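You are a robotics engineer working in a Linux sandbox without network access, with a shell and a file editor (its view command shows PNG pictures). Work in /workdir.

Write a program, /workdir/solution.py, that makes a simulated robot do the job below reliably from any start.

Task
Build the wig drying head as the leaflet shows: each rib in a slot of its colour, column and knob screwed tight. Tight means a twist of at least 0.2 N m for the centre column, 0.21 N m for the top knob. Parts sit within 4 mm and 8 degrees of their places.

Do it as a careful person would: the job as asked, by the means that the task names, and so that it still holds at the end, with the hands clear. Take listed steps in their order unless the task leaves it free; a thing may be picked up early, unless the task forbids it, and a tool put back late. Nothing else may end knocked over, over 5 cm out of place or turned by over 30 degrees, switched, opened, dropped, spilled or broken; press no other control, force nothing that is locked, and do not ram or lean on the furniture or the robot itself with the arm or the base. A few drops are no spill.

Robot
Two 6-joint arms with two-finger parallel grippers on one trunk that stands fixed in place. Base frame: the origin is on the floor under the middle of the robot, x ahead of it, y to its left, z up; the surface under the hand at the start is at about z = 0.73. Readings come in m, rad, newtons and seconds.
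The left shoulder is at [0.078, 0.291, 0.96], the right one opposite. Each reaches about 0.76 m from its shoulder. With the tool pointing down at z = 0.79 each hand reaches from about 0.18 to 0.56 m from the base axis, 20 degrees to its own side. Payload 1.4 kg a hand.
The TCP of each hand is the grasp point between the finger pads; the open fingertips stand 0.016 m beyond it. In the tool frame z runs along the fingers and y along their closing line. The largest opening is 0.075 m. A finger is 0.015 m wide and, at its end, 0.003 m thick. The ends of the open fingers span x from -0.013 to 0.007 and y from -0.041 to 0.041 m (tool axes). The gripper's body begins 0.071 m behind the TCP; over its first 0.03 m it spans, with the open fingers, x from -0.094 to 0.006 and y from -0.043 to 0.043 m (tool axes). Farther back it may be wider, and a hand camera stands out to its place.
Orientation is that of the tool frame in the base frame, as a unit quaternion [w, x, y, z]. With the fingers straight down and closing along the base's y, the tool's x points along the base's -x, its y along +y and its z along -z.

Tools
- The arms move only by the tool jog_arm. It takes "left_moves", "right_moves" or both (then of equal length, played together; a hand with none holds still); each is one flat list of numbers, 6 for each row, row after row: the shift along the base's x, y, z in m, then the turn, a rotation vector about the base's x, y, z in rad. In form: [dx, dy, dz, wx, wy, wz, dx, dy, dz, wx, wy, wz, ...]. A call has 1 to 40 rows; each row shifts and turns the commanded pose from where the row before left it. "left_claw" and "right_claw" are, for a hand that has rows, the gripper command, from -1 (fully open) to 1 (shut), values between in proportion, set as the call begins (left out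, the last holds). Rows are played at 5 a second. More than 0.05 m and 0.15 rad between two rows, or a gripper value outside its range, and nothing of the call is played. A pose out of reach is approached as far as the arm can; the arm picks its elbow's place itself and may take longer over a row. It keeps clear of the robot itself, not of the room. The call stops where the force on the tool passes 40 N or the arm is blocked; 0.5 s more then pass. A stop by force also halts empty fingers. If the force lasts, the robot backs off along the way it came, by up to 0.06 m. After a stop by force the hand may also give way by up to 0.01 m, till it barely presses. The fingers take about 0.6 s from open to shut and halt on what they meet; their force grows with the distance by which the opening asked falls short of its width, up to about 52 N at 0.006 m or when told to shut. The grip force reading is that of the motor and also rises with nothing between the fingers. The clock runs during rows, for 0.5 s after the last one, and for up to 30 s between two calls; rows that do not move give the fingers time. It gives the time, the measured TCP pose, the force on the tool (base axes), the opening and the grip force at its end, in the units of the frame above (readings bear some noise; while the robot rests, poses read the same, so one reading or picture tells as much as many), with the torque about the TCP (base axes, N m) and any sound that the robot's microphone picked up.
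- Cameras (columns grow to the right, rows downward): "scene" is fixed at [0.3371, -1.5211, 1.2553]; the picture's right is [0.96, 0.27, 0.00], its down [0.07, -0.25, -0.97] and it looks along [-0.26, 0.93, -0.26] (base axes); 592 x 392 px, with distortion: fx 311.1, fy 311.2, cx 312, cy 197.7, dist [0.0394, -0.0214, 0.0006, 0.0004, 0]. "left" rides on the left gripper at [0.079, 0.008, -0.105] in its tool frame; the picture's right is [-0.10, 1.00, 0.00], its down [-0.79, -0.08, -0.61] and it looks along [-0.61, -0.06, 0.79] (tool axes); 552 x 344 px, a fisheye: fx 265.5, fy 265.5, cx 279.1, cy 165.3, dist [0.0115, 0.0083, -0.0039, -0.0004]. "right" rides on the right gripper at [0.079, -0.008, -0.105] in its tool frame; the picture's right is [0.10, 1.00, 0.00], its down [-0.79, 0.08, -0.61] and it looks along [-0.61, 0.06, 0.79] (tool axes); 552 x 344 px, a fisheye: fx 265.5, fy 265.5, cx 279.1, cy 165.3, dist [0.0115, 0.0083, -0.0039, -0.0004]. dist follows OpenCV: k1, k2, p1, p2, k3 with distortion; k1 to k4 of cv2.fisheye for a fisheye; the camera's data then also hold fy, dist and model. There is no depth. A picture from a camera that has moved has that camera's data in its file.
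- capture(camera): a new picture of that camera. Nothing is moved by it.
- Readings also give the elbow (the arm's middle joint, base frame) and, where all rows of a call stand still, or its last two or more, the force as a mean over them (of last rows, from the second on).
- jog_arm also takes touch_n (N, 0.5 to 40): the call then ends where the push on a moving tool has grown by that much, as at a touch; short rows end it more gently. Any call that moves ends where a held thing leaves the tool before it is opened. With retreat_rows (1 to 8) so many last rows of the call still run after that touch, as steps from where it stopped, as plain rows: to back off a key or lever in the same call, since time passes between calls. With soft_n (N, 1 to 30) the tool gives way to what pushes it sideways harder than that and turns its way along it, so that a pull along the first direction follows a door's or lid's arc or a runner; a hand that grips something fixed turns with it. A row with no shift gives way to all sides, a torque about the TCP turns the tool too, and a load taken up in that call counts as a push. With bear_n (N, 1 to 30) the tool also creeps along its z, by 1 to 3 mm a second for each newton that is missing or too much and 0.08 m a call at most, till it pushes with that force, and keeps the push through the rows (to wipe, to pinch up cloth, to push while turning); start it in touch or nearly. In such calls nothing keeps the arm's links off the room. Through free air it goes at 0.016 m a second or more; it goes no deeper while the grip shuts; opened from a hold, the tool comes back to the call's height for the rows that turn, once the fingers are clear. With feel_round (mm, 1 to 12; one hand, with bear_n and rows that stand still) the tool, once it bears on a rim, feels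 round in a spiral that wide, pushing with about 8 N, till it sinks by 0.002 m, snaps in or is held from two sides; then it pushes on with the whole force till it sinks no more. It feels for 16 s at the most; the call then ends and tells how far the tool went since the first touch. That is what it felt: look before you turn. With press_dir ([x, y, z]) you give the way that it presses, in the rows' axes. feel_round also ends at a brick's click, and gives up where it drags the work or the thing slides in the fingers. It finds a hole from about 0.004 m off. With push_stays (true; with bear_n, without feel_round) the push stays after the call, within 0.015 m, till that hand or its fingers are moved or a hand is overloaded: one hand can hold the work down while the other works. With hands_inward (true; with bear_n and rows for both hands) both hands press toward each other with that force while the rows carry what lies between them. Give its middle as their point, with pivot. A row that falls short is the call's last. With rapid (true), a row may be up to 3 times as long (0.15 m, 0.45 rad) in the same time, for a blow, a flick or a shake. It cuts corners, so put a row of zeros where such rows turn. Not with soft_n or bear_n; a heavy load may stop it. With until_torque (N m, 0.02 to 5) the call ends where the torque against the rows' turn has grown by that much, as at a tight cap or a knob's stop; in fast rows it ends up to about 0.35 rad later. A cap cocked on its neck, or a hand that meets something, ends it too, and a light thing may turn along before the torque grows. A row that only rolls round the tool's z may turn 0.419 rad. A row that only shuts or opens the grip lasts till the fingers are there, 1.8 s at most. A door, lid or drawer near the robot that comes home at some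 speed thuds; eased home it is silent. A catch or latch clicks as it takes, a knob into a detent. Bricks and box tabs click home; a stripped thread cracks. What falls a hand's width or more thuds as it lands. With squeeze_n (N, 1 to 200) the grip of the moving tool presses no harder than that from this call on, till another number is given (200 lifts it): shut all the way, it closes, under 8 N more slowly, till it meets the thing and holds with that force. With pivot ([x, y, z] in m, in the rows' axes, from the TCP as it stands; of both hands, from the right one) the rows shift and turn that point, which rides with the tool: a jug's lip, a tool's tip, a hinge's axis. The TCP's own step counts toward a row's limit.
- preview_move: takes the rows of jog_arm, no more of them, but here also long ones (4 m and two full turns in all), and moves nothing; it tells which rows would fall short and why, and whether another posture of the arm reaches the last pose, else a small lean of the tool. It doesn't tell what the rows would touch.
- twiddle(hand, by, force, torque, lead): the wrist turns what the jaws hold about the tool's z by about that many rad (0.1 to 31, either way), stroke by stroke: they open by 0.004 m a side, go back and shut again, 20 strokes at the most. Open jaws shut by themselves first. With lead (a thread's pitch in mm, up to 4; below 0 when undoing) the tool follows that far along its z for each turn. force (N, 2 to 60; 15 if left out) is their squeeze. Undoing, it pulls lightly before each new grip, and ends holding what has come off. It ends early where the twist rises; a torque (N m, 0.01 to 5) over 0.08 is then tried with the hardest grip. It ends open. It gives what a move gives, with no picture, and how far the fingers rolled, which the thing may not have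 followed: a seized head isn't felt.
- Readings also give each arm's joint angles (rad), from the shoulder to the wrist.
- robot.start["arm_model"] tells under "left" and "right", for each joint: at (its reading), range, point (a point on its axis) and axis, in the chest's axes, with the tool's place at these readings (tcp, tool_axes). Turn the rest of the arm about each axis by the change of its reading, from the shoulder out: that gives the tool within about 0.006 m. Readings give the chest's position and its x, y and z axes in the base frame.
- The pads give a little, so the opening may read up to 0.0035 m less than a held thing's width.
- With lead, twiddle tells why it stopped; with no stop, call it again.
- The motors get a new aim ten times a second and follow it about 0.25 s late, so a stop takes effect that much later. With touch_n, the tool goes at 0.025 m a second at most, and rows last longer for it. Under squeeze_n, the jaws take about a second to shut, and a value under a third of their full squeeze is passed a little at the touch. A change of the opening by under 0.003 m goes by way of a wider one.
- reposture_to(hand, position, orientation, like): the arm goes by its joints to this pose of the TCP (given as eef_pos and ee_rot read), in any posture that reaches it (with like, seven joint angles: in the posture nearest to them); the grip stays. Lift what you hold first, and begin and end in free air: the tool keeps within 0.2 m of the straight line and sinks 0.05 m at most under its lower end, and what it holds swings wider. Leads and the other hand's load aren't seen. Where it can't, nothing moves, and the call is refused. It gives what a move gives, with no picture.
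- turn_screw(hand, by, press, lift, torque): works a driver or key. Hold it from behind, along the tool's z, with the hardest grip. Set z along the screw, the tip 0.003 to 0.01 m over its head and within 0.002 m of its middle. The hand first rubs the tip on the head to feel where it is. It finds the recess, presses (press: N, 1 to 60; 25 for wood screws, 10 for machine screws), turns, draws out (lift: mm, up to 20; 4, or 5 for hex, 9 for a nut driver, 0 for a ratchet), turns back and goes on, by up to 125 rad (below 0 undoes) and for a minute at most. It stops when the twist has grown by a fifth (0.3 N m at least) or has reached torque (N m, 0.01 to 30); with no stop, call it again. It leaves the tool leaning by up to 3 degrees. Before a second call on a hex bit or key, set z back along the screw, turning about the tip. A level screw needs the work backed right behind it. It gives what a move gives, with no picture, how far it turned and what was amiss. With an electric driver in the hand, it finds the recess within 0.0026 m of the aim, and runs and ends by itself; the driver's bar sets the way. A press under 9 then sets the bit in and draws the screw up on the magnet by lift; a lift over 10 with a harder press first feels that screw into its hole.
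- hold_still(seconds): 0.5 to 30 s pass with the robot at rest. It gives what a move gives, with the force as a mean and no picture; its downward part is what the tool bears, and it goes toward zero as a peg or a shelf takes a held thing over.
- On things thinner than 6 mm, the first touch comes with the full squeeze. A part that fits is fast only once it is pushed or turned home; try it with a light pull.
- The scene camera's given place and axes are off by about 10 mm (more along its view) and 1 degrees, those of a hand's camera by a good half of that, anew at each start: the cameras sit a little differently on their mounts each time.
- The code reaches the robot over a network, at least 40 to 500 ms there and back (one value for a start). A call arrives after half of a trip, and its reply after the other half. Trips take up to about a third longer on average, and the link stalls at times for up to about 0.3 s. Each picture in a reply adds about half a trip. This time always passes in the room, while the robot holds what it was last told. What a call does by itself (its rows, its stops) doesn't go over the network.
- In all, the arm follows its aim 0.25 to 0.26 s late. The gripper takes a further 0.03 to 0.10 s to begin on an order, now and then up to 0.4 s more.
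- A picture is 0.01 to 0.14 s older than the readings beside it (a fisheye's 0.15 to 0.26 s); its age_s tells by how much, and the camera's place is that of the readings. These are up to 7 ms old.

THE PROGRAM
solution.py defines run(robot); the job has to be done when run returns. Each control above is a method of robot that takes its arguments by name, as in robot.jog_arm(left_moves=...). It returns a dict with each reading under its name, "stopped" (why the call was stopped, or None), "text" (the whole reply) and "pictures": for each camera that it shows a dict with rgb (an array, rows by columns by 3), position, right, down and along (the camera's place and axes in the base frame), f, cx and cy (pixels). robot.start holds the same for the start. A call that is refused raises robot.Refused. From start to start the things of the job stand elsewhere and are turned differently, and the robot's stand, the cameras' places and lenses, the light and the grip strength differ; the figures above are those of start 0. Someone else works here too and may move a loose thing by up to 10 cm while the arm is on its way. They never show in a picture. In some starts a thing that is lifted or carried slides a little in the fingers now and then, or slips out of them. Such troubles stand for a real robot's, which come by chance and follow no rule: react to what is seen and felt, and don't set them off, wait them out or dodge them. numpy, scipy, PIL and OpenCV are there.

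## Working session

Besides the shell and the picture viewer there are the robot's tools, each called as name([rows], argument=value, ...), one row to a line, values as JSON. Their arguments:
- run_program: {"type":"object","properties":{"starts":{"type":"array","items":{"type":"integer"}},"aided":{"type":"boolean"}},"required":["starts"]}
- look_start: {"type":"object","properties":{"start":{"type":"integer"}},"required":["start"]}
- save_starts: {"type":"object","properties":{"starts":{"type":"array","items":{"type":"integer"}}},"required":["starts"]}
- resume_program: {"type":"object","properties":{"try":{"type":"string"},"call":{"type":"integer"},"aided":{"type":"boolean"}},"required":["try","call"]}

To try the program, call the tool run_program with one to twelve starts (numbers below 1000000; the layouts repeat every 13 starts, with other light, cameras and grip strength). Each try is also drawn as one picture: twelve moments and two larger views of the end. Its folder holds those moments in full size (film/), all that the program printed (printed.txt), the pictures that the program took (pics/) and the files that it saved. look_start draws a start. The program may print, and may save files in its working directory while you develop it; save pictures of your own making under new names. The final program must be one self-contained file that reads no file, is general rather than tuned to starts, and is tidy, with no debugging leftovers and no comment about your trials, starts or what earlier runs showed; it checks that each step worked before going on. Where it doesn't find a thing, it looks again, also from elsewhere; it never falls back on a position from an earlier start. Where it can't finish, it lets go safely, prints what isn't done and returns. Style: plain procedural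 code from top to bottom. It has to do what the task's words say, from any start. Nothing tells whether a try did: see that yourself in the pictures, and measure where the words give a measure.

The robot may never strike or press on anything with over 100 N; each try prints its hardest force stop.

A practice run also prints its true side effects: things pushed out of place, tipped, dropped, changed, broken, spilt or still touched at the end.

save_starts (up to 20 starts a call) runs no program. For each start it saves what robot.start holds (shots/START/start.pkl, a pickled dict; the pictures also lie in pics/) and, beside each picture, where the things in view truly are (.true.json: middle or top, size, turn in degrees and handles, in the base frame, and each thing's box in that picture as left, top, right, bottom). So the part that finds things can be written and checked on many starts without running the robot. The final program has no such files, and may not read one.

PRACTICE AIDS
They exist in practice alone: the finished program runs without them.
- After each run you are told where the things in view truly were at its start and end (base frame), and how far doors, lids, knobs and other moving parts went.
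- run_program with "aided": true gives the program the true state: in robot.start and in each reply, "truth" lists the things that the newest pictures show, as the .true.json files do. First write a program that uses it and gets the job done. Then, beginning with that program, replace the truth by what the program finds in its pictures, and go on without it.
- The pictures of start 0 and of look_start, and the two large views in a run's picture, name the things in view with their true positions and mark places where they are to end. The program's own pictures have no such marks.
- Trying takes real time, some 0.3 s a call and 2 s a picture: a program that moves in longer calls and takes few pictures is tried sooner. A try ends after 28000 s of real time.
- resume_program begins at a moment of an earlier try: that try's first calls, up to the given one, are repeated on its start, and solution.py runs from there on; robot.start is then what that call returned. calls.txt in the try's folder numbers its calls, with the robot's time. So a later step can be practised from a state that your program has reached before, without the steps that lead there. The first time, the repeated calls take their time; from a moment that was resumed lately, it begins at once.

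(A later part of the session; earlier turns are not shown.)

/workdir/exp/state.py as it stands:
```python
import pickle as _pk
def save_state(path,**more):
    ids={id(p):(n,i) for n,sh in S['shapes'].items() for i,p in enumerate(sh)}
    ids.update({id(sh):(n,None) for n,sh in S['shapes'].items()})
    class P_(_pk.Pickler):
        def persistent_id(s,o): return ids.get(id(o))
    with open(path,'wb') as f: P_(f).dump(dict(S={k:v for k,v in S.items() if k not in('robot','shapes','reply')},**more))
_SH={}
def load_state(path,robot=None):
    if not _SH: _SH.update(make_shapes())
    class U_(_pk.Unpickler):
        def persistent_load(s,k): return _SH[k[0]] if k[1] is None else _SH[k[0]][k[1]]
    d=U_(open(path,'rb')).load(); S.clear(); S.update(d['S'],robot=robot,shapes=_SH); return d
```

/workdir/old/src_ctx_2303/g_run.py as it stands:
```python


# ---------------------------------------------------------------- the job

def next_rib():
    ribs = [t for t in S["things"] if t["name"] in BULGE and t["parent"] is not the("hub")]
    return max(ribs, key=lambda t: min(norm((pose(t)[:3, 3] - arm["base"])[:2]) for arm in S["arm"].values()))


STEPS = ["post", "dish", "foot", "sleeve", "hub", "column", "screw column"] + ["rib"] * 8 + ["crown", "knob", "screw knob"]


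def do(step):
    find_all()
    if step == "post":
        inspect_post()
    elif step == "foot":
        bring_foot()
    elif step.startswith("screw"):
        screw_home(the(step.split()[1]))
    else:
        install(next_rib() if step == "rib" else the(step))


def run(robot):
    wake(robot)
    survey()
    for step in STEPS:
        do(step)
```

```bash
cd /workdir && wc -l src/*.py && cat src/g_run.py
```

```text
   391 src/a_base.py
   347 src/b_vision.py
   205 src/c_find.py
   349 src/d_motion.py
   107 src/e_search.py
   715 src/f_handle.py
   107 src/g_run.py
  2221 total


# ---------------------------------------------------------------- the job

STEPS = ["dish", "foot", "sleeve", "hub", "column", "screw column"] + ["rib"] * 8 + ["crown", "knob", "screw knob"]


def next_rib():
    """The rib that has left its holder already, or else the one that stands farthest from the shoulders."""
    ribs = [t for t in S["things"] if t["name"] in BULGE and not t["seated"]]
    if not ribs:
        raise Trouble("a rib is not to be found")
    return max(ribs, key=lambda t: (bool(keeper_of(t)), t["parent"].get("name") != "holder",
                                    min(norm((pose(t)[:3, 3] - arm["base"])[:2]) for arm in S["arm"].values())))


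def do(step):
    find_all()
    if not the("foot")["read"] and not any(hub["seated"] for hub in named("hub")):
        inspect_post()
    if step == "foot":
        bring_foot()
    elif step.startswith("screw"):
        screw_home(the(step.split()[1]))
    else:
        install(next_rib() if step == "rib" else the(step))


def take_stock():
    """After a trouble: notes what has left the fingers, and clears the view if something is to be looked for."""
    for hand, thing in S["held"].items():
        if thing is not None and keeper_of(thing) != hand:
            let_go(hand, .016)
        elif thing is not None and holds(hand):
            doubt(thing, 3, 5, add=True)
        elif thing is not None:
            S["held"][hand] = None
            write_off(thing)
    for hand, thing in S["held"].items():
        if thing is not None and S["missing"]:
            rest(hand)


def persist(step):
    """Tries a step again and again, whatever stands in its way. Tells whether it has been done."""
    for _ in range(8):
        try:
            do(step)
            return True
        except Exception as trouble:
            print(trouble)
        with suppress(Trouble):
            take_stock()
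    return False


def put_down(hand):
    """Lowers what a hand holds onto a free spot of the table, upright if it can stand, and lets go of it there."""
    thing, load, opening = S["held"][hand], load_of(hand), S["arm"][hand]["opening"]
    grip = inv(thing["place"]) if thing["name"] in ROUND else pointing([0, 0, 0], 0, 0)
    T = np.array([level(x, y, 0, yaw) @ grip
                  for x, y, yaw in S["dice"].uniform([.2, -.4, -180], [.6, .5, 180], (800, 3))])
    lowest = put(T[0], np.vstack([load, gripper_skin(round(opening / MM), True)]))[:, 2].min()
    T = shifted(T, UP * (TABLE + .002 - lowest))
    room = gaps_to_things(put(T, load), np.zeros(len(load)), without(S["things"], thing))
    cost = standing_cost(hand, np.stack([T, shifted(T, UP * .05)], 1), opening, [thing]) + .05 / (room + 1e-6)
    goal = T[np.argmin(cost + 50 * off_table(T[:, :3, 3], .1))]
    travel(hand, reachable(hand, shifted(goal, UP * .05))[0])
    glide(hand, [goal], .25, push=-UP)
    relax(hand)
    attach(thing, S["table"], inv(pose(S["table"])) @ pose(thing), 3, 3)
    let_go(hand, .03)


def misplaced():
    """Looks over the head from several sides; gives the names of the parts that show to be out of their places."""
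    parts, views = [t for t in S["things"] if t["seated"]], []
    points = np.vstack([put(pose(t), t["shape"][0]["edges"][::20, :3]) for t in parts])
    for hand in HANDS:
        with suppress(Trouble):
            views.append(look_at(hand, points, .3, .4, avoid=[view["eye"][:3, 3] for view in views]))
    edges = [edge for view in views for edge in view["edges"] if edge["weight"].sum() > 25]
    supports = [[edge["support"] for edge in edges if edge["node"] is t] for t in parts]
    return [t["name"] for t, support in zip(parts, supports) if max(support, default=1) < .3]


def run(robot):
    wake(robot)
    survey()
    steps = list(STEPS)
    while steps and persist(steps[0]):
        steps.pop(0)
    for hand in HANDS:
        for _ in range(3):
            if S["held"][hand] is not None:
                with suppress(Trouble):
                    put_down(hand)
    faults = [] if steps else misplaced()
    for hand in HANDS:
        with suppress(Trouble):
            rest(hand)
    if steps:
        print("not done:", ", ".join(steps))
    elif faults:
        print("not in place:", ", ".join(faults))
    else:
        print("the head is built")
```

```bash
cd /workdir && cat src/f_handle.py
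```

```text
# ---------------------------------------------------------------- choosing how to hold a part

PINCH = level(z=-.009)  # from the point that the fingertips close on to the tool
ROUND = {"dish": (8, 33), "sleeve": (22, 32), "hub": (16, 35.6), "column": (78, 24.7), "crown": (1.5, 67.6),
         "knob": (3.5, 30)}  # the height down to which the fingertips reach on a part and its width there, in mm
SPINS = range(0, 360, 15)
HAND_OVER = 1.2  # the cost of changing hands, on the scale of the costs of cramped poses
# For each part: what it goes onto, the height of its seat there, the heights above the seat at which it first
# touches, at which it is free and at which it comes to rest by itself, and the height of its own mouth, in mm.
Mount = namedtuple("Mount", "base seat touch free rest mouth")
MOUNTS = {"dish": Mount("foot", 15.9, 82.4, 96, 0, 0), "sleeve": Mount("foot", 33.9, 64.4, 78, 0, 0),
          "hub": Mount("foot", 74, 24.3, 38, 0, 0), "column": Mount("foot", 99.9, 12.1, 12.1, 5.2, 0),
          "crown": Mount("column", 97, 18, 25, 0, 7), "knob": Mount("column", 110.8, 11.2, 11.2, 8, 0),
          **dict.fromkeys(BULGE, Mount("hub", 0, 12, 12, 0, 0))}


def round_grip(floor, spin, pitch):
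    height = floor - put(pointing([0, 0, 0], 0, pitch), [(-4.5, 0, 7.5), (9.5, 0, 7.5)])[:, 2].min()
    return pointing([0, 0, height * MM], spin, pitch)


def width_of(name):
    return (ROUND[name][1] if name in ROUND else 5) * MM


def grips(name):
    """Ways to hold a part: tool poses in its own axes, the width between the fingers, and a cost for each."""
    if name in ROUND:
        floor, ways = ROUND[name][0], []
        for pitch in (-45, -37, -30, -20, -10, 0, 10, 20, 30, 35, 40, 44, 48, 60, 75, 90):
            ways += [(round_grip(floor, spin, pitch), abs(pitch) / 150) for spin in SPINS]
    else:
        profile, ways = rib_profile(name), []
        for outer, inner in RIB_SPANS:
            x, z = (profile[outer] + profile[inner]) / 2 * MM
            ways += [(pointing([x, 0, z], heading, pitch) @ level(z=.004), z * 4 + abs(pitch) / 300)
                     for heading in (0, 180) for pitch in range(-20, 101, 10)]
    return np.array([way[0] for way in ways]) @ PINCH, width_of(name), np.array([way[1] for way in ways])


def opening_for(width):
    return min(OPEN, width + .016)


def drawn_back(T, length=.045):
    return T @ level(z=-length)


def standing_cost(hand, poses, opening, aim, least=.0012):
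    """A cost for each stack of poses that the hand is to pass through, the first being at the thing aimed for."""
    Q, room = joints_for(hand, poses)
    Q, room = Q.reshape(len(poses), -1, 6), room.reshape(len(poses), -1).min(1)
    cost = np.where(room > .04, .06 / np.maximum(room, .04), np.inf)
    for k in range(Q.shape[1]):
        good = np.flatnonzero(cost < np.inf)
        if len(good):
            gaps = clearance(hand, Q[good, k], opening, np.zeros((0, 3)), skip=aim, fine=k == 0)
            cost[good] += np.where((gaps > [.0005, least, 0]).all(1), (.003 / (gaps[:, 1:] + .002)).sum(1), np.inf)
    return cost


def pick_cost(hand, thing, G, width):
    T = pose(thing) @ G
    return standing_cost(hand, np.stack([T, drawn_back(T), shifted(T, UP * .022)], 1), opening_for(width), [])


def place_cost(hand, thing, seats, G, width):
    """The cost of mounting a part, for each grip and each of its seats."""
    how = MOUNTS[thing["name"]]
    T = (pose(the(how.base)) @ shifted(np.array(seats), UP * how.rest * MM)[None] @ G[:, None]).reshape(-1, 4, 4)
    poses = np.stack([T, drawn_back(T, .035), shifted(T, UP * (how.free - how.rest + 15) * MM)], 1)
    least = .004 if thing["name"] in BULGE and len(G) > 1 else .0012
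    return standing_cost(hand, poses, min(OPEN, width + .008), [thing], least).reshape(len(G), -1)


def apart(held, G, width):
    """How near the two grippers come if one holds a part by the grip held and the other takes it by each of G."""
    points = gripper_skin(round(opening_for(width) / MM), False)
    points = np.vstack([points, [(.1, 0, -.11), (.08, 0, -.085), (0, 0, -.2)]])
    tree = cKDTree(np.vstack([put(held, points), put(drawn_back(held), points)]))
    return np.minimum(*(tree.query(put(T, points), distance_upper_bound=.05)[0].min(1) for T in (G, drawn_back(G))))


def meeting(giver, thing, held, grip):
    """A pose of the giving hand at which a part can change hands with room in all joints; None if there is none."""
    taker, dice, width = OTHER[giver], S["dice"], width_of(thing["name"])
    side = 1 if giver == "left" else -1
    low, high = np.array([.33, -.15, .98, -130, 0, -110]), np.array([.52, .15, 1.14, 30, 120, 110])

    def rated(spots):
        T = np.array([pointing(s[:3], s[3] * side, s[4]) @ level(yaw=s[5]) for s in spots])
        U = T @ inv(held) @ grip
        room = np.minimum(joints_for(giver, T)[1], joints_for(taker, U)[1]).clip(max=.5)
        return room - np.maximum(outward(T), outward(U)).clip(min=1) + 1, T, U

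    spots = dice.uniform(low, high, (700, 6))
    for spread in (.12, .06):
        best = spots[np.argsort(-rated(spots)[0])[:12]]
        nearby = np.repeat(best, 15, 0) + dice.normal(0, spread, (180, 6)) * (high - low)
        spots = np.clip(np.vstack([best, nearby]), low, high)
    room, T, U = rated(spots)
    for k in np.argsort(-room)[:20]:
        QT, giving = joints_for(giver, [T[k], drawn_back(T[k])])
        QU, taking = joints_for(taker, [U[k], drawn_back(U[k])])
        if min(*giving, *taking) > .12:
            load = put(inv(held), thing["shape"][0]["corners"])
            gaps = [clearance(giver, QT, load=load), clearance(taker, QU, opening_for(width))]
            if (np.vstack(gaps) > [.04, .03, .015]).all():
                if clearance(taker, QU, opening_for(width), skip=[thing], rival=QT[0])[:, 2].min() > .002:
                    return T[k]
    return None


def alike(G, grip):
    return norm(gap(G, grip) * [1, 1, 1, .03, .03, .03], axis=-1) < .014


def variety(G, cost, count=14):
    """The cheapest grips, leaving out those that are much like a cheaper one."""
    chosen = []
    for k in np.argsort(cost)[:np.sum(cost < np.inf)]:
        if not any(alike(G[other], G[k]) for other in chosen):
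            chosen.append(k)
    return chosen[:count]


def keeper_of(thing):
    return next((hand for hand in HANDS if thing["parent"] is S["tool"][hand]), None)


def shunned(thing, hand, G):
    """A cost for grips that are much like those with which the hand has failed on this part."""
    return sum(.6 * alike(G, grip) for failed, grip in thing["failed"] if failed == hand)


def choose(thing, seats):
    """Plans the hands and grips that take a part to a seat, or nearer to one: one (hand, grip) or two in turn."""
    name, keeper = thing["name"], keeper_of(thing)
    G, width, liking = grips(name)
    if keeper:
        now = [level(yaw=spin) @ inv(thing["place"]) for spin in (SPINS if name in ROUND else [0])]
        picks = {hand: np.full(len(G) + len(now), np.inf) for hand in HANDS}
        picks[keeper][len(G)] = 0
        G, liking = np.concatenate([G, now]), np.r_[liking, np.zeros(len(now))]
    else:
        picks = {hand: pick_cost(hand, thing, G, width) + liking / 2 + shunned(thing, hand, G) for hand in HANDS}
    places = {hand: place_cost(hand, thing, seats, G, width) + liking[:, None] for hand in HANDS}
    if name in ROUND and name != "hub":  # a round part may end turned any way
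        places = {hand: np.repeat(cost.reshape(-1, len(SPINS)).min(1), len(SPINS))[:, None]
                  for hand, cost in places.items()}
    ease = 0
    if name in BULGE:  # seats that the other ribs can't be taken to in one hand are filled first
        others = [t for t in named(name) if t is not thing and not t["seated"]]
        direct = [(pick_cost(hand, t, G, width)[:, None] + places[hand]).min(0) for t in others for hand in HANDS]
        ease = HAND_OVER + 2 - np.min(direct + [np.full(len(seats), HAND_OVER + 2)], 0)
    places = {hand: cost + ease + np.reshape(shunned(thing, hand, G), (-1, 1)) for hand, cost in places.items()}
    plans = []
    for hand in HANDS:
        total = picks[hand][:, None] + places[hand]
        grip, seat = np.unravel_index(np.argmin(total), total.shape)
        plans.append((total.min(), seat, [(hand, grip)]))
        then = places[OTHER[hand]]
        takes = np.flatnonzero(then.min(1) < np.inf)
        if picks[hand].min() + then.min() + HAND_OVER < plans[-1][0]:
            for first in variety(G, picks[hand]):
                rooms = apart(G[first], G[takes], width).clip(max=.05)
                plans += [(picks[hand][first] + then[k].min() + HAND_OVER + .04 / room - .8, np.argmin(then[k]),
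                           [(hand, first), (OTHER[hand], k)]) for k, room in zip(takes, rooms) if room > .027]
    for cost, seat, steps in sorted(plans)[:30]:
        steps = [(hand, G[k]) for hand, k in steps]
        if cost < np.inf and (len(steps) == 1 or meeting(steps[0][0], thing, steps[0][1], steps[1][1]) is not None):
            return steps, seats[seat]
    for hand in HANDS:  # else the other hand holds the part for a while, so that it can be gripped anew
        wanted = G[places[hand].min(1) < np.inf]
        for first in variety(G, picks[hand], 3) if len(wanted) else ():
            for grip in S["dice"].permutation(G[apart(G[first], G, width) > .03])[:12]:
                if apart(grip, wanted, width).max() > .03 and meeting(hand, thing, G[first], grip) is not None:
                    return [(hand, G[first]), (OTHER[hand], grip)], None
    raise Trouble(f"no way to take the {name} to its place")


# ---------------------------------------------------------------- taking and letting go

def seen(thing, *views):
    """Tells whether any of the views bears out a thing, with all that it carries."""
    known = any(thing is t for t in S["things"])
    return known and max(backing(view["edges"], thing) or 0 for view in views) > .4


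def root_of(thing):
    return thing if thing["parent"] is S["table"] else root_of(thing["parent"])


def close_in(hand, thing, grip, width):
    """Brings the open fingers round a part by sight and shuts them."""
    tool, offered = S["tool"][hand], keeper_of(thing)
    planned = pose(thing) @ grip
    travel(hand, reachable(hand, drawn_back(planned))[0], opening_for(width), shoo=not offered)
    for length in (.02, 0):
        there = seen(thing, look(hand))
        if offered:
            check_hold(offered)
        if not there or norm(gap(planned, pose(thing) @ grip)[:3]) > .015:
            back_off(hand, .045 - length)
            if not offered and not there:
                lose(root_of(thing))
            raise Trouble(f"the {thing['name']} is not where it was")
        home_in(hand, drawn_back(pose(thing) @ grip, length), .35, near=.002 + length / 4)
    set_fingers(hand, 0)
    if abs(S["arm"][hand]["opening"] + .001 - width) > .0035:
        set_fingers(hand, opening_for(width))
        back_off(hand, .045)
        raise Trouble(f"the fingers did not close on the {thing['name']}")
    place = inv(pose(tool)) @ pose(thing)
    place[1, 3] = inv(grip)[1, 3]
    attach(thing, tool, place, 1.2, 1.2, play=(5, 7))
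    S["held"][hand] = thing
    S["arm"][hand]["width"] = width


def relax(hand):
    """Takes the push off the hand, so that it stays where it is when it lets go."""
    arm = S["arm"][hand]
    rows = rows_between(hand, [arm["aim"], arm["q"]], 1)
    arm.update(aim=arm["q"], goal=arm["q"], lead=np.zeros(6))
    play(hand, rows)


def let_go(hand, extra=.012):
    S["held"][hand] = None
    set_fingers(hand, min(OPEN, S["arm"][hand]["opening"] + extra))
    back_off(hand)


def holds(hand):
    return abs(S["arm"][hand]["opening"] + .001 - S["arm"][hand]["width"]) < .0035


def check_hold(hand):
    if not holds(hand):
        raise Trouble(f"the {S['held'][hand]['name']} has slipped from the fingers")


def take_hold(hand, thing, grip):
    make_room(hand, reachable(hand, [pose(thing) @ grip, drawn_back(pose(thing) @ grip)]))
    close_in(hand, thing, grip, width_of(thing["name"]))
    relax(hand)


def pick(hand, thing, grip):
    take_hold(hand, thing, grip)
    glide(hand, [shifted(pose(S["tool"][hand]), UP * .024)], .25)
    check_hold(hand)


def hand_over(giver, thing, grip):
    taker = OTHER[giver]
    place = meeting(giver, thing, inv(thing["place"]), grip)
    if place is None:
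        raise Trouble("no place to change hands")
    readings = reachable(giver, place)
    make_room(giver, readings)
    travel(giver, readings[0])
    check_hold(giver)
    close_in(taker, thing, grip, width_of(thing["name"]))
    relax(taker)
    let_go(giver, .016)
    check_hold(taker)


# ---------------------------------------------------------------- mounting
# Ways into a seat, in its axes. A row holds the height above the first touch and the offset in x and y (mm), the tilt
# toward x and y and the yaw (degrees), and the push along x, along y and downward (N). The part comes down tilted
# and set off, so that its low side dips in; that side is drawn against its stop, and then the part is set upright.

ROUND_WAY = [(-1, 2, 0, 7.5, 0, 16, 0, 0, 0), (-1, 2, 0, 7.5, 0, 16, 0, 0, 2),
             (-2, -2.5, 0, 7.5, 0, 6, -2.5, 0, 2.3), (-6, -1, 0, 0, 0, 0, -.7, 0, 3)]
THREAD_WAY = [(-1, 2, 0, 7.5, 0, 32, 0, 0, 0), (-1, 2, 0, 7.5, 0, 32, 0, 0, 2), (-2, -2.5, 0, 7.5, 0, 25, -2.5, 0, 2.3),
              (-6, -1, 0, 0, 0, 20, -.7, 0, 3), (-6, 0, 0, 0, 0, 0, 0, 0, 3)]  # the last turn catches the thread
HUB_WAY = [(14, 2.5, 0, 7, 0, 0, 0, 0, 0), (14, 2.5, 0, 7, 0, 0, 0, 0, 1.5),  # over the stud, then over the post
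           (11, -2, 0, 7, 0, 0, -1.6, 0, 1.5), (6, 0, 2.5, 2, 6, 0, 0, 0, 0), (-1, .5, 2.5, 2, 6, 0, 0, 0, 1.5),
           (-2, -1, -2, 2, 6, 2.5, -.6, -1.7, 2), (-4, 0, -1, 1, 3, -2.5, 0, -1, 2.5), (-7, 0, 0, 0, 0, 1, 0, 0, 2.5)]
RIB_WAY = [(0, -2.5, -3.5, 5, 6, 0, 0, 0, 0), (0, -2.5, -3.5, 5, 6, 0, 0, 0, 2.5), (-1, -2.5, 2, 5, 6, 0, 0, 2, 2.3),
           (-1, 2, .5, 5, 4, 2, 3.5, .5, 2), (-3, 1, 0, 2, 1, -2, 2.5, .3, 2.5), (-7, 0, 0, 0, 0, 0, 0, 0, 3)]


def watch(observer, thing, readings):
    """Brings the free hand's camera to where it best tells how the held part stands to its base."""
    worker, base = OTHER[observer], the(MOUNTS[thing["name"]].base)
    nodes = [t for t in S["things"] if rides_on(t, the("foot"))] + [thing]

    def unsure(q):
        with imagining({worker: readings[0], observer: q}):
            S["P"] = expected.copy()
            P = foresee(observer, nodes)
            mouth = pose(thing)[:3, 3]
            twist = twist_of(thing) - twist_of(base)
            A = np.vstack([twist[:3] + cross(twist[3:].T, mouth).T, twist[3:] * .02])
            spread = np.diag(A @ P @ A.T) @ [1, 1, .3, 1, 1, thing["name"] not in ROUND or thing["name"] == "hub"]
        return np.sqrt(spread) + .03 * MM * np.abs(q - S["arm"][observer]["q"]).max()

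    with imagining({worker: readings[0]}):
        for node in (thing, *S["tool"].values()):
< truncated lines 306-382 >
... Tells whether it has arrived."""
    how, stuck = MOUNTS[thing["name"]], 0
    height = standing(thing, seat)[0][2]
    while stuck < 3 and height < how.touch - 1 - stuck:
        goal = max(how.rest - 2, height - (10 if stuck or height > how.touch - 6 else 100))
        if stuck:
            way = [(goal, 0, 0, x * stuck, y * stuck, 2 * x * y * stuck, 0, 0, 4 + stuck)
                   for x, y in ((1, 1), (-1, 1), (-1, -1), (1, -1), (0, 0))]
            follow(hand, thing, seat, np.array(way), .15)
        else:
            glide(hand, [over_seat(thing, seat, goal)], .25, push=-3 * UP)
        check_hold(hand)
        if standing(thing, seat)[0][2] < how.rest + 3:
            look(OTHER[hand])
            if sits(thing, seat):
                return True
        height, before = standing(thing, seat)[0][2], height
        stuck += height > before - 3
    return False


def caught(hand):
    """Tells by a light pull whether the held part has caught its thread."""
    low = pose(S["tool"][hand])
    glide(hand, [shifted(low, UP * .01)], .2)
    return pose(S["tool"][hand])[2, 3] - low[2, 3] < .0045


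def lift_out(hand, thing, seat):
    relax(hand)
    rise = MOUNTS[thing["name"]].free + 6 - standing(thing, seat)[0][2]
    glide(hand, [shifted(pose(S["tool"][hand]), UP * np.clip(rise, 1, 110) * MM)], .3)


def thread_in(hand, thing, seat):
    """Brings the held part into its seat; after a miss it comes from another side, and then aims a little off."""
    ways = ways_in(hand, thing, seat)
    for attempt in range(6):
        way = ways[attempt % len(ways)].copy()
        readings = sweep(hand, thing, seat, way)
        if attempt == 3 or crowded(hand, readings, .022):
            watch(OTHER[hand], thing, readings)
        way[:, [1, 2, 5]] += S["dice"].normal(0, [1, 1, 1.5]) * (attempt > 1)
        home_in(hand, over_seat(thing, seat, *way[0, :6]), near=.003)
        sight(hand, thing)
        try:
            follow(hand, thing, seat, way, .12)
            arrived = push_home(hand, thing, seat)
            if caught(hand) if MOUNTS[thing["name"]].rest else arrived:
                return
        except Trouble as trouble:
            print(trouble)
            check_hold(hand)
        lift_out(hand, thing, seat)
    if thing["name"] == "hub":
        the("foot")["read"] = False  # the post may be turned otherwise than it looked
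    raise Trouble(f"the {thing['name']} does not go in")


def check_seat(eye, thing, seat):
    """Makes sure by sight that a part which has been let go sits in its seat."""
    points = put(pose(thing), thing["shape"][0]["edges"][::4, :3]) + UP * MM
    views = [look(eye)]
    while len(views) < 3 and not (seen(thing, views[-1]) and sits(thing, seat)):
        doubt(thing, 1.5, 2, add=True)
        views.append(look_at(eye, points, .22, .32, TABLE + .12, [view["eye"][:3, 3] for view in views]))
    if not seen(thing, *views):
        write_off(thing)
    if not seen(thing, *views) or not sits(thing, seat):
        raise Trouble(f"the {thing['name']} does not sit in its place")
    attach(thing, thing["parent"], shifted(seat, UP * MOUNTS[thing["name"]].rest * MM), .4, 1, play=(.3, 1))
    thing["seated"] = True


def mount(hand, thing, seat):
    name = thing["name"]
    how = MOUNTS[name]
    seats = [seat @ level(yaw=spin) for spin in SPINS] if name in ROUND and name != "hub" else [seat]
    cost = place_cost(hand, thing, seats, inv(thing["place"])[None], width_of(name))[0]
    if cost.min() == np.inf:
        raise Trouble(f"the {name} cannot be mounted as it is held")
    seat = seats[np.argmin(cost)]
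    readings = sweep(hand, thing, seat, ways_in(hand, thing, seat)[0])
    make_room(hand, readings)
    travel(hand, readings[1])
    check_hold(hand)
    watch(OTHER[hand], thing, readings)
    sight(hand, thing)
    thread_in(hand, thing, seat)
    if name == "hub":  # it has play on the post, and will be drawn clockwise as the column and knob are tightened
        seat = seat @ level(yaw=3)
        with suppress(Trouble):
            glide(hand, [over_seat(thing, seat, 0)], .15, push=-UP)
    relax(hand)
    attach(thing, the(how.base), shifted(seat, UP * how.rest * MM), 1, 1.5, play=(2, 3))
    let_go(hand)
    check_seat(OTHER[hand], thing, seat)


def free_seats(name):
    if name not in BULGE:
        return [level(z=MOUNTS[name].seat * MM, yaw=yaw) for yaw in ((0, 180) if name == "hub" else (0,))]
    seats = [level(yaw=45 * k) @ level(SLOT_RADIUS) for k, colour in enumerate(SLOT_COLOURS) if colour == name]
    return [T for T in seats if not any(t["seated"] and norm((t["place"] - T)[:2, 3]) < .015 for t in named(name))]


def install(thing):
    """Takes a part from where it is, be that in a hand, to its seat."""
    plan, seat = choose(thing, free_seats(thing["name"]))
    step = plan[0]
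    try:
        if not keeper_of(thing):
            pick(step[0], thing, step[1])
        step = plan[-1]
        if len(plan) > 1:
            hand_over(plan[0][0], thing, step[1])
        if seat is None:
            raise Trouble(f"the {thing['name']} has to change hands once more")
        mount(step[0], thing, seat)
    except Trouble:
        thing["failed"].append(step)
        raise


# ---------------------------------------------------------------- looking the head over

def look_over():
    """Looks down on the head from four sides. Gives the ribs that lean in their slots and the parts that don't show."""
    parts, views = [t for t in S["things"] if t["seated"]], []
    ribs = [t for t in parts if t["name"] in BULGE]
    points = np.vstack([put(pose(t), t["shape"][0]["edges"][::20, :3]) for t in parts])
    for rib in ribs:
        doubt(rib, 0, [3, 0, 0], add=True)
    for hand in HANDS * 2:
        with suppress(Trouble):
            views.append(look_at(hand, points, .28, .38, avoid=[view["eye"][:3, 3] for view in views]))
    edges = [edge for view in views for edge in view["edges"] if edge["weight"].sum() > 25]
    return ([rib for rib in ribs if abs(rib["place"][2, 1]) > np.radians(2.2)],
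            [t for t in parts if max((edge["support"] for edge in edges if edge["node"] is t), default=1) < .3])


def set_upright(rib):
    """Takes hold of a rib that leans in its slot, sets it upright and lets go again."""
    hub, seat = the("hub"), level(yaw=45 * round(yaw_of(rib["place"]) / 45)) @ level(SLOT_RADIUS)
    G, width, _ = grips(rib["name"])
    costs = {hand: pick_cost(hand, rib, G, width) + shunned(rib, hand, G) for hand in HANDS}
    hand = min(HANDS, key=lambda h: costs[h].min())
    if costs[hand].min() == np.inf:
        raise Trouble(f"no room to set the {rib['name']} upright")
    grip = G[np.argmin(costs[hand])]
    rib["failed"].append((hand, grip))  # should it lean again, it is gripped otherwise
    take_hold(hand, rib, grip)
    try:
        home_in(hand, over_seat(rib, seat, .5), .15)
        look(hand)
        glide(hand, [over_seat(rib, seat, 0)], .15, push=-UP)
        relax(hand)
    finally:
        attach(rib, hub, seat, .4, 1, play=(.3, 1))
        let_go(hand)


def straighten_ribs():
    for _ in range(3):
        leaning, _ = look_over()
        if not leaning:
            return
        for rib in leaning:
            set_upright(rib)


# ---------------------------------------------------------------- screwing

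THREAD_PITCH = 1.25  # mm
STROKE_STEP = 8  # degrees
IDLE = .08  # N m that the wrist reads while it turns a loose part
TIGHT = .31  # N m beyond the idle reading: half as much again as is asked for
MOST = .42  # N m beyond the idle reading: still too little to turn the foot along


def turning_poses(thing, spins, pitch):
    T = pose(thing)
    floor = {"column": 70, "knob": 4}[thing["name"]]
    return np.array([level(*T[:3, 3]) @ round_grip(floor, spin, pitch) @ PINCH for spin in spins])


def longest_stroke(thing, opening):
    """The hand, headings and pitch that turn a part clockwise the farthest in one go."""
    spins, strokes = np.arange(360, -360, -STROKE_STEP), []
    for hand in HANDS:
        for pitch in (0, 7, 14, 21, 30):
            T = turning_poses(thing, spins, pitch)
            Q = joints_for(hand, T)[0]
            good = np.flatnonzero(standing_cost(hand, np.stack([T, shifted(T, UP * .005)], 1), opening, []) < np.inf)
            breaks = (np.diff(good) > 1) | (np.abs(np.diff(Q[good], axis=0)).max(1, initial=0) > .3)
            run = max(np.split(good, np.flatnonzero(breaks) + 1), key=len)[:28]
            strokes.append((len(run) - pitch / 3, hand, spins[run], pitch))
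    _, hand, spins, pitch = max(strokes, key=lambda stroke: stroke[0])
    if len(spins) < 8:
        raise Trouble(f"no room to turn the {thing['name']}")
    return hand, spins, pitch


def twist_up(hand, Q):
    """Turns the gripped part along the readings Q, in steps too short to overdo it. Gives the twist reached."""
    arm, turn, twists = S["arm"][hand], 0, [0, 0]
    offset = arm["aim"] - Q[0]
    with suppress(Trouble):
        while np.mean(twists[-2:]) < TIGHT and turn < len(Q) - 1 and len(twists) < 40:
            turn += max(MOST - twists[-1], .03) / SPRING[5] / np.radians(STROKE_STEP)
            aim = offset + [np.interp(turn, range(len(Q)), q) for q in Q.T]
            rows, arm["aim"] = rows_between(hand, [arm["aim"], aim], 1), aim
            play(hand, rows)
            twists.append(S["reply"][hand + "_torque"][2] - IDLE)
    return np.mean(twists[-2:])


def run_down(hand, Q, width):
    """Spins a part along the readings Q with a light grip, which slips before it could harm. Tells if it ran freely."""
    try:
        drive(hand, Q, len(Q) / 16 + .3, 0, wait=6, squeeze_n=.54 / width, until_torque=.12)
    except Trouble:
        return False
    return S["reply"][hand + "_torque"][2] - IDLE < .12


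def screw_home(thing):
    """Turns a part down its stud, stroke by stroke, and then twists it tight."""
    name = thing["name"]
    width = width_of(name)
    opening = width + .022
    hand, spins, pitch = longest_stroke(thing, opening)
    arm, seat = S["arm"][hand], free_seats(name)[0]
    whole = reachable(hand, turning_poses(thing, spins, pitch))
    middle = np.clip(np.argmin(np.abs(whole[:, 5])), 3, len(spins) - 4)
    make_room(hand, whole)
    start = turning_poses(thing, spins[:1], pitch)[0]
    travel(hand, reachable(hand, drawn_back(start, .035))[0], opening)
    if not seen(the("foot"), look(hand)):
        lose(the("foot"))
        raise Trouble("the foot is not where it was")
    home_in(hand, turning_poses(thing, spins[:1], pitch)[0], near=.003)
    look(hand)
    try:
        free, twist = True, 0
        for _ in range(int(2 * MOUNTS[name].rest / THREAD_PITCH * 360 / np.ptp(spins)) + 8):
            Q = reachable(hand, turning_poses(thing, spins, pitch))
            now, first = np.argmin(norm(Q - arm["q"], axis=1)), 0 if free else middle - 3
            drive(hand, Q[np.linspace(now, first, abs(now - first) + 1).round().astype(int)], 2)
            learn(hand, .5)
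            if free:
                free = run_down(hand, Q, width)
                down = min(THREAD_PITCH * np.ptp(spins) / 360 * free, standing(thing, seat)[0][2])
                thing["place"] = shifted(thing["place"], -UP * down * MM)
            else:
                drive(hand, Q[first:first + 1])
                set_fingers(hand, 0)
                twist = twist_up(hand, Q[first:middle + 4])
                free = twist < .1
            gripped = abs(arm["opening"] - width) < .004
            set_fingers(hand, opening, squeeze_n=200)
            if not gripped:
                raise Trouble(f"the fingers have missed the {name}")
            if twist >= TIGHT:
                print(f"the {name} is tight: {twist:.2f} N m")
                return
        raise Trouble(f"the {name} does not get tight")
    finally:
        back_off(hand)
        doubt(the("foot"), [1.5, 1.5, 0], [0, 0, 3], add=True)
        doubt(thing, [0, 0, 2], 0, add=True)
        look(hand)


# ---------------------------------------------------------------- bringing the foot within reach of both hands

WORKPLACE = np.array([.315, .035])
FOOT_WEIGHT = 13  # newtons


def workplace(foot):
    """The spot near WORKPLACE that the foot and its dish are best carried to, past all else on the table."""
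    others = [t for t in S["things"] if not rides_on(t, foot)]
    rim = skin(S["shapes"]["dish"][0]["corners"], .015) + UP * .012

    def cost(spot):
        centres = np.linspace(pose(foot)[:3, 3], np.r_[spot, TABLE], 12)[2:, None] + rim
        room = gaps_to_things(centres, np.zeros(len(rim)), others).min()
        return norm(spot - WORKPLACE) + 5 * max(0, .012 - room) + max(0, off_table(spot[None], .07)[0] - .15)

    return min((WORKPLACE + [x, y] for x in np.arange(0, .11, .02) for y in np.arange(-.06, .07, .02)), key=cost)


def bring_foot():
    """Carries the foot, just clear of the table, to where both hands reach over the finished head."""
    foot = the("foot")
    here, spot = pose(foot), workplace(foot)
    if norm(here[:2, 3] - spot) < .015:
        return
    bearing = np.degrees(np.arctan2(*(spot - S["arm"]["left"]["base"][:2])[::-1]))
    goal = level(*spot, TABLE, yaw_of(here) + (bearing - yaw_of(here)) % 45 - 22.5)
    headings, pitches = (v.ravel() for v in np.meshgrid(range(0, 360, 90), range(0, 51, 5)))
    G = np.array([pointing([0, 0, .075], heading, pitch) @ PINCH for heading, pitch in zip(headings, pitches)])
    costs = {}
    for hand in HANDS:
        costs[hand] = standing_cost(hand, np.stack([here @ G, drawn_back(here @ G)], 1), .03, []) + pitches / 60
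        costs[hand] += standing_cost(hand, np.stack([goal @ G, drawn_back(goal @ G)], 1), .03, [foot])
    hand = min(HANDS, key=lambda h: costs[h].min())
    if costs[hand].min() == np.inf:
        raise Trouble("no way to carry the foot")
    best = np.argmin(costs[hand])
    make_room(hand, reachable(hand, [here @ G[best], goal @ G[best]]))
    width = .009 if headings[best] % 180 else .014
    foot["read"] = False  # until the fingers bear out how the post is turned
    close_in(hand, foot, G[best], width)
    try:
        if S["arm"][hand]["opening"] > width + .001:
            raise Trouble("the post is not turned as it looked")
        askew = gap(pose(foot), pose(S["tool"][hand]) @ inv(G[best]))[5]
        foot.update(place=foot["place"] @ level(yaw=np.degrees(askew)), read=True)
        relax(hand)
        there = goal @ inv(foot["place"])
        glide(hand, [shifted(pose(S["tool"][hand]), UP * .012)], .2, push=UP * FOOT_WEIGHT)
        glide(hand, [shifted(there, UP * .012)], .3, push=UP * FOOT_WEIGHT)
        glide(hand, [there], .2)
        relax(hand)
    finally:
        T = pose(foot)
        attach(foot, S["table"], level(T[0, 3], T[1, 3], 0, yaw_of(T)), [4, 4, 0], [0, 0, 2])
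        let_go(hand, .016)
    if not seen(foot, look(hand)):
        lose(foot)
    if norm(pose(the("foot"))[:2, 3] - spot) > .025:
        raise Trouble("the foot has not arrived")
```

```bash
cd /workdir && sed -n 300,386p src/f_handle.py
```

```text
            A = np.vstack([twist[:3] + cross(twist[3:].T, mouth).T, twist[3:] * .02])
            spread = np.diag(A @ P @ A.T) @ [1, 1, .3, 1, 1, thing["name"] not in ROUND or thing["name"] == "hub"]
        return np.sqrt(spread) + .03 * MM * np.abs(q - S["arm"][observer]["q"]).max()

    with imagining({worker: readings[0]}):
        for node in (thing, *S["tool"].values()):
            doubt(node, 2, .8, add=True)
        expected, focus = foresee(worker, nodes), pose(thing)[:3, 3] + UP * .015
    travel_to_any(observer, sorted(viewpoints(observer, focus, .19, .3, readings), key=unsure), OPEN, shoo=False)


def over_seat(thing, seat, height, x=0, y=0, tilt_x=0, tilt_y=0, yaw=0):
    """The tool pose that holds a part so many mm above and beside its seat, tilted toward x and y by degrees."""
    how = MOUNTS[thing["name"]]
    T = turned(level(yaw=yaw), np.radians([-tilt_y, tilt_x, 0]), UP * how.mouth * MM)
    return pose(the(how.base)) @ seat @ shifted(T, np.array([x, y, height]) * MM) @ inv(thing["place"])


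def standing(thing, seat):
    """Where a part's mouth is, in mm from its seat, and by how many degrees the part leans there."""
    how = MOUNTS[thing["name"]]
    T = inv(pose(the(how.base)) @ seat) @ pose(thing)
    return put(T, UP * how.mouth * MM) / MM - UP * how.mouth, np.degrees(np.arccos(min(1, T[2, 2])))


def sight(hand, thing):
    """Looks with both cameras at the held part and at the head."""
    check_hold(hand)
    foot = the("foot")
    views = [look(OTHER[hand]), look(hand)]
    if not seen(foot, *views):
        lose(foot)
        raise Trouble("the foot is not where it was")
    if not seen(thing, *views):
        raise Trouble(f"the {thing['name']} is not seen in the fingers")


def ways_in(hand, thing, seat):
    """The mirrored or turned forms of a part's way into its seat that the hand has room for, the easiest first."""
    name = thing["name"]
    how, opening = MOUNTS[name], S["arm"][hand]["opening"]
    if name in BULGE:
        way, forms = RIB_WAY, [np.diag([1, y]) for y in (1, -1)]
    elif name == "hub":
        way, forms = HUB_WAY, [np.diag([x, y]) for x in (1, -1) for y in (1, -1)]
    else:
        way, forms = THREAD_WAY if how.rest else ROUND_WAY, [level(yaw=yaw)[:2, :2] for yaw in range(0, 360, 90)]
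    way = np.vstack([np.r_[how.free - how.touch + 7, way[0][1:]], way]) + how.touch * np.eye(9)[0]
    for share in (1, .6, .3):  # of the tilts; less of them where there is no room
        ways = np.array([way @ block_diag(1, form, form * share, share, form, 1) for form in forms])
        poses = np.array([[over_seat(thing, seat, *row[:6]) for row in way[::-1]] for way in ways])
        cost = standing_cost(hand, poses, opening, [thing], least=.0005)
        if name in BULGE:  # a rib's top leans away from its neighbours if it can
            edges, seated = thing["shape"][0]["edges"], [t for t in S["things"] if t["seated"]]
            top = put(poses[:, -2] @ thing["place"], edges[edges[:, 2] > .05, :3])
            cost += .01 / (gaps_to_things(top, np.zeros(top.shape[1]), seated) + .002)
        if cost.min() < np.inf:
            return ways[np.argsort(cost)][:np.sum(cost < np.inf)]
    raise Trouble(f"no room to start the {name}")


def sweep(hand, thing, seat, way):
    """Readings that the hand passes through: just over a seat, high over it, in it, drawn back and on a way in."""
    how = MOUNTS[thing["name"]]
    poses = [over_seat(thing, seat, height) for height in (how.touch + 6, how.free + 15, how.rest)]
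    poses += [drawn_back(poses[2], .035)] + [over_seat(thing, seat, *row[:6]) for row in way[[2, -4, -3]]]
    return reachable(hand, poses)


def follow(hand, thing, seat, way, speed):
    axes = (pose(the(MOUNTS[thing["name"]].base)) @ seat)[:3, :3]
    Q = reachable(hand, [over_seat(thing, seat, *row[:6]) for row in way])
    drive(hand, Q, speed, push=(way[:, 6:] * [1, 1, -1]) @ axes.T, halts=True)


def sits(thing, seat):
    off, lean = standing(thing, seat)
    most = 7 if thing["name"] in BULGE else 5  # a rib has play in its slot
    return norm(off[:2]) < 3.5 and abs(off[2] - MOUNTS[thing["name"]].rest) < 3 and lean < most


def push_home(hand, thing, seat):
    """Slides a part that has started down its seat, and rocks it if it sticks. Tells whether it has arrived."""
    how, stuck = MOUNTS[thing["name"]], 0
    height = standing(thing, seat)[0][2]
    while stuck < 3 and height < how.touch - 1 - stuck:
        goal = max(how.rest - 2, height - (10 if stuck or height > how.touch - 6 else 100))
```

```bash
cd /workdir && cat exp/tail.py exp/cfg.py; cat ed.py; cat build.py; cat smoke.py; grep -n "misplaced\|STEPS" *.py | grep -v "^solution"
```

```text
import os, time, traceback
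exec(open('/workdir/exp/state.py').read())
_src=open('/workdir/dev.py').read()
exec(_src[_src.index("NAMES="):_src.index("def truth_of")]+_src[_src.index("def draw("):_src.index("def tile(")])
np.set_printoptions(precision=1, suppress=True, linewidth=200)
D=dict(n=0,truth=[],clock=0,step=0,pic=None,t0=time.process_time(),w0=time.time())
_log=open('log.txt','w')
import builtins
def log(*a): builtins.print('%4d %4.0f'%(D['n'],D['clock']),*a,file=_log,flush=True)
_print=builtins.print
def say(*a): log(*a); _print(D['n'],*a)
class Wrap:
    def __init__(s,r): s.r=r; s.start=r.start; s.Refused=r.Refused
    def __getattr__(s,name):
        def f(**k):
            D['n']+=1; r=getattr(s.r,name)(**k); D['clock']=r.get('clock',D['clock'])
            if name=='capture': D['pic']=r['pictures'][k['camera']]; D['truth']=r.get('truth',[])
            elif name=='preview_move':
                if 'fall short' in r['text']: log('PREVIEW',r['text'][r['text'].find('(row'):][:100])
            else:
                h=k.get('hand') or ('left' if 'left_moves' in k else 'right')
                log('   ',name,h[0],len(k.get(h+'_moves',[]))//6,np.array(r[h+'_eef_pos'])*1e3,'F',np.array(r[h+'_ft_force']),'op %.1f'%(r[h+'_opening']*1e3),'Tz %.2f g %.0f'%(r[h+'_torque'][2],r[h+'_finger_force']) if 'squeeze_n' in k or D.get('twist') else '',r['stopped'] or '',
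                    ' | '.join(l for l in r['text'].split('\n') if l and not l.startswith(('left_','right_','clock','chest','truth')))[:400])
            return r
        return f
def true_of(t):
    c=[u for u in D['truth'] if NAMES.get(u['name'])==t['name']]
    if not c: return None
    P=t['shape'][0]['corners'] if t['name']!='foot' and t['name']!='column' else np.vstack([p['corners'] for p in t['shape']])
    m=put(pose(t),(P.min(0)+P.max(0))/2); u=min(c,key=lambda u:norm(m-u['centre']))
    return (m-u['centre'])*1e3,u
_look=look
def look(hand):
    path='look_%03d.pkl'%(D['n']+1); save_state(path,hand=hand)
    before={id(t):pose(t) for t in S['things']}
    v=_look(hand); _pk.dump((D['pic'],D['truth']),open(path.replace('look','pic'),'wb'))
    cv2.imwrite('o_%03d.jpg'%D['n'],draw(D['pic']['rgb'],v,v['edges'] if len(S['things'])==len(before) and all(id(t) in before for t in S['things']) else None,2,'%d %s'%(D['n'],hand)))
    out=[]
    for e in v['edges']:
        t=e['node']; s='%s %d'%(t['name'][:4],e['support']*100)
        if t['name'] in BULGE and t['parent'].get('name')=='holder': s='%s%d'%(t['name'][:2],e['support']*10)
        elif 'shape' in t and true_of(t) and norm(true_of(t)[0])<300: s+=' e'+str(true_of(t)[0].round()).replace('.','')
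        out.append(s)
    log('look',hand[0],'; '.join(out),*(['| missing']+[t['name'] for t in S['missing']] if S['missing'] else []))
    return v
def traced(name,ck=False):
    f=globals()[name]
    def g(*a,**k):
        log('>',name,*[x['name'] if isinstance(x,dict) else x for x in a if isinstance(x,(str,dict,int))])
        if ck: save_state('ck_%03d.pkl'%D['n'],fn=name,args=a,step=D['step'],n=D['n'])
        return f(*a,**k)
    globals()[name]=g
for _n in ('install','mount','screw_home','hand_over','bring_foot','inspect_post','take_stock'):
    if _n in globals(): traced(_n,True)
for _n in ('pick','thread_in','push_home','lift_out','watch','rest','look_at','lose','write_off','check_seat','caught'):
    if _n in globals(): traced(_n)
_tw=twist_up
def twist_up(*a):
    D['twist']=1; r=_tw(*a); D['twist']=0; log('twist',r); return r
_st=standing
def standing(*a):
    r=_st(*a); m='standing %s lean %.1f'%r
    if D.get('last')!=m: log(m)
    D['last']=m; return r
_fo=follow
def follow(hand,thing,seat,way,speed):
    if CFG.get('SPLIT') and len(way)>3 and way[0,3]>2:
        k={5:4,7:4,9:4}[len(way)]
        for part in (way[:1],way[1:k-1],way[k-1:k],way[k:]):
            _fo(hand,thing,seat,part,speed); log('   want',part[-1,[1,2,0]],'is %s lean %.1f'%_st(thing,seat))
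    else: _fo(hand,thing,seat,way,speed)
def print(*a):
    say(*a)
    if a and isinstance(a[0],Exception): log(''.join(traceback.format_tb(a[0].__traceback__)[-3:]))
_tk=take_stock
def take_stock():
    _tk()
    for t in list(S['missing']):
        if t['name'] in BULGE and CFG.get('SKIP_RIBS'):
            S['missing']=without(S['missing'],t); c=t['area'][0]; D['skip']=1
            for h in HANDS:
                with suppress(Trouble): look_at(h,np.c_[c+S['dice'].uniform(-.11,.11,(80,2)),np.full(80,TABLE+.02)])
            say('DROPPED',t['name'],[u for u in D['truth'] if NAMES.get(u['name'])==t['name'] and u['tilt']>8])
CFG={}; exec(open('/workdir/exp/cfg.py').read(),globals(),CFG)
def run(robot):
    R=Wrap(robot); first=0
    if CFG.get('SPLIT')==.5: CFG['SPLIT']=int(robot.start['left_eef_pos'][0]*1e4)%2
    try:
        if CFG.get('LOAD'):
            d=load_state(CFG['LOAD'],R); D['n']=d['n']; first=D['step']=d['step']
            if 'resume' in CFG: CFG['resume'](d)
        else:
            wake(R); survey()
        for k in range(first,CFG.get('UNTIL',len(STEPS))):
            D['step']=k
            if STEPS[k]=='rib' and not [t for t in S['things']+S['missing'] if t['name'] in BULGE and not t['seated']]: continue
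            if not persist(STEPS[k]) or (k==CFG.get('FAIL_AT')):
                for h in HANDS:
                    if S['held'][h] is not None: put_down(h)
                raise RuntimeError('gave up at '+STEPS[k])
            log('done',k,STEPS[k],'clock %.0f cpu %.0f real %.0f'%(D['clock'],time.process_time()-D['t0'],time.time()-D['w0']))
            if time.time()-D['w0']>CFG.get('REAL',1e9): raise RuntimeError('dev time is up')
        say('misplaced',misplaced())
        for h in HANDS: rest(h)
        say('ALL DONE clock %.0f'%D['clock'])
    except Exception:
        log(traceback.format_exc()); say(traceback.format_exc()[-200:])
    save_state('end.pkl',n=D['n'],step=D['step'],fn='end')
SPLIT=0
SKIP_RIBS=1
REAL=4200
def sub(path,a,b,n=1):
    path=path if '/' in path else [f for f in __import__('glob').glob('/workdir/src/%s_*.py'%path)][0]
    s=open(path).read(); assert s.count(a)>=1,(path,a); assert n==0 or s.count(a)==1,('many',path,a); open(path,'w').write(s.replace(a,b))
def redo(path,name,new):
    """replace a whole top-level def"""
    import re,glob
    path=glob.glob('/workdir/src/%s_*.py'%path)[0]; s=open(path).read()
    m=re.search(r'^def %s\(.*?(?=\n\n\n|\Z)'%name,s,re.S|re.M); assert m,name
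    tail=s[m.end():]
    open(path,'w').write(s[:m.start()]+new.strip('\n')+(tail if tail else '\n') if new.strip() else s[:m.start()]+tail.lstrip('\n'))
import glob,sys
parts=sorted(glob.glob('/workdir/src/[a-y]_*.py'))
s=''.join(open(f).read() for f in parts)
for tail in sys.argv[1:]: s+='\n'+open(tail).read()
open('/workdir/solution.py','w').write(s)
compile(s,'solution.py','exec'); print(len(s.split('\n')),'lines')
"""runs solution.py's tail offline: kinematic robot, pictures replayed from a run"""
import sys,os,pickle,glob,runpy,numpy as np
os.makedirs('/tmp/smoke',exist_ok=True); os.chdir('/tmp/smoke')
G=runpy.run_path('/workdir/solution.py'); g=G['run'].__globals__
pics=[pickle.load(open(f,'rb')) for f in sorted(glob.glob('/workdir/runs/028_start9/pic_*.pkl'))[:6]]
class R:
    class Refused(Exception): pass
    start=pickle.load(open('/workdir/shots/9/start.pkl','rb')); n=0
    def capture(s,camera):
        if not pics: raise RuntimeError('smoke test over')
        p,t=pics.pop(0); return {'pictures':{camera:p},'truth':t}
    def preview_move(s,**k): return {'text':'ok'}
    def jog_arm(s,**k):
        r={'stopped':None,'text':'','clock':1}
        for h in g['HANDS']:
            a=g['S']['arm'][h]; q=a['goal']; T=g['chain'](h,q[None])[0][0]; x,y,z,w=g['Rotation'].from_matrix(T[:3,:3]).as_quat()
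            r.update({h+'_joint angles':np.insert(q,2,0),h+'_eef_pos':T[:3,3],h+'_ee_rot':[w,x,y,z],h+'_opening':.075,h+'_ft_force':[0,0,0],h+'_torque':[0,0,0],h+'_finger_force':0})
        return r
G['run'](R()); print(open('log.txt').read()[:1500])
e3.py:86:def misplaced():
e3.py:100:    steps = list(STEPS)
e3.py:108:    faults = [] if steps else misplaced()
e3.py:119:sub('./exp/tail.py','''            persist(STEPS[k])
e3.py:120:''','''            if not persist(STEPS[k]) or (k==CFG.get('FAIL_AT')):
e3.py:123:                raise RuntimeError('gave up at '+STEPS[k])
e3.py:126:''','''        say('misplaced',misplaced())
e3.py:139:sub('./fake.py','''    except Trouble as e: print('TROUBLE',k''','''        print(misplaced())
fake.py:77:        for st in STEPS[6 if PRE else 0:]:
fake.py:79:        print(misplaced())
u3.py:11:    for st in STEPS[6:]: do(st)
```

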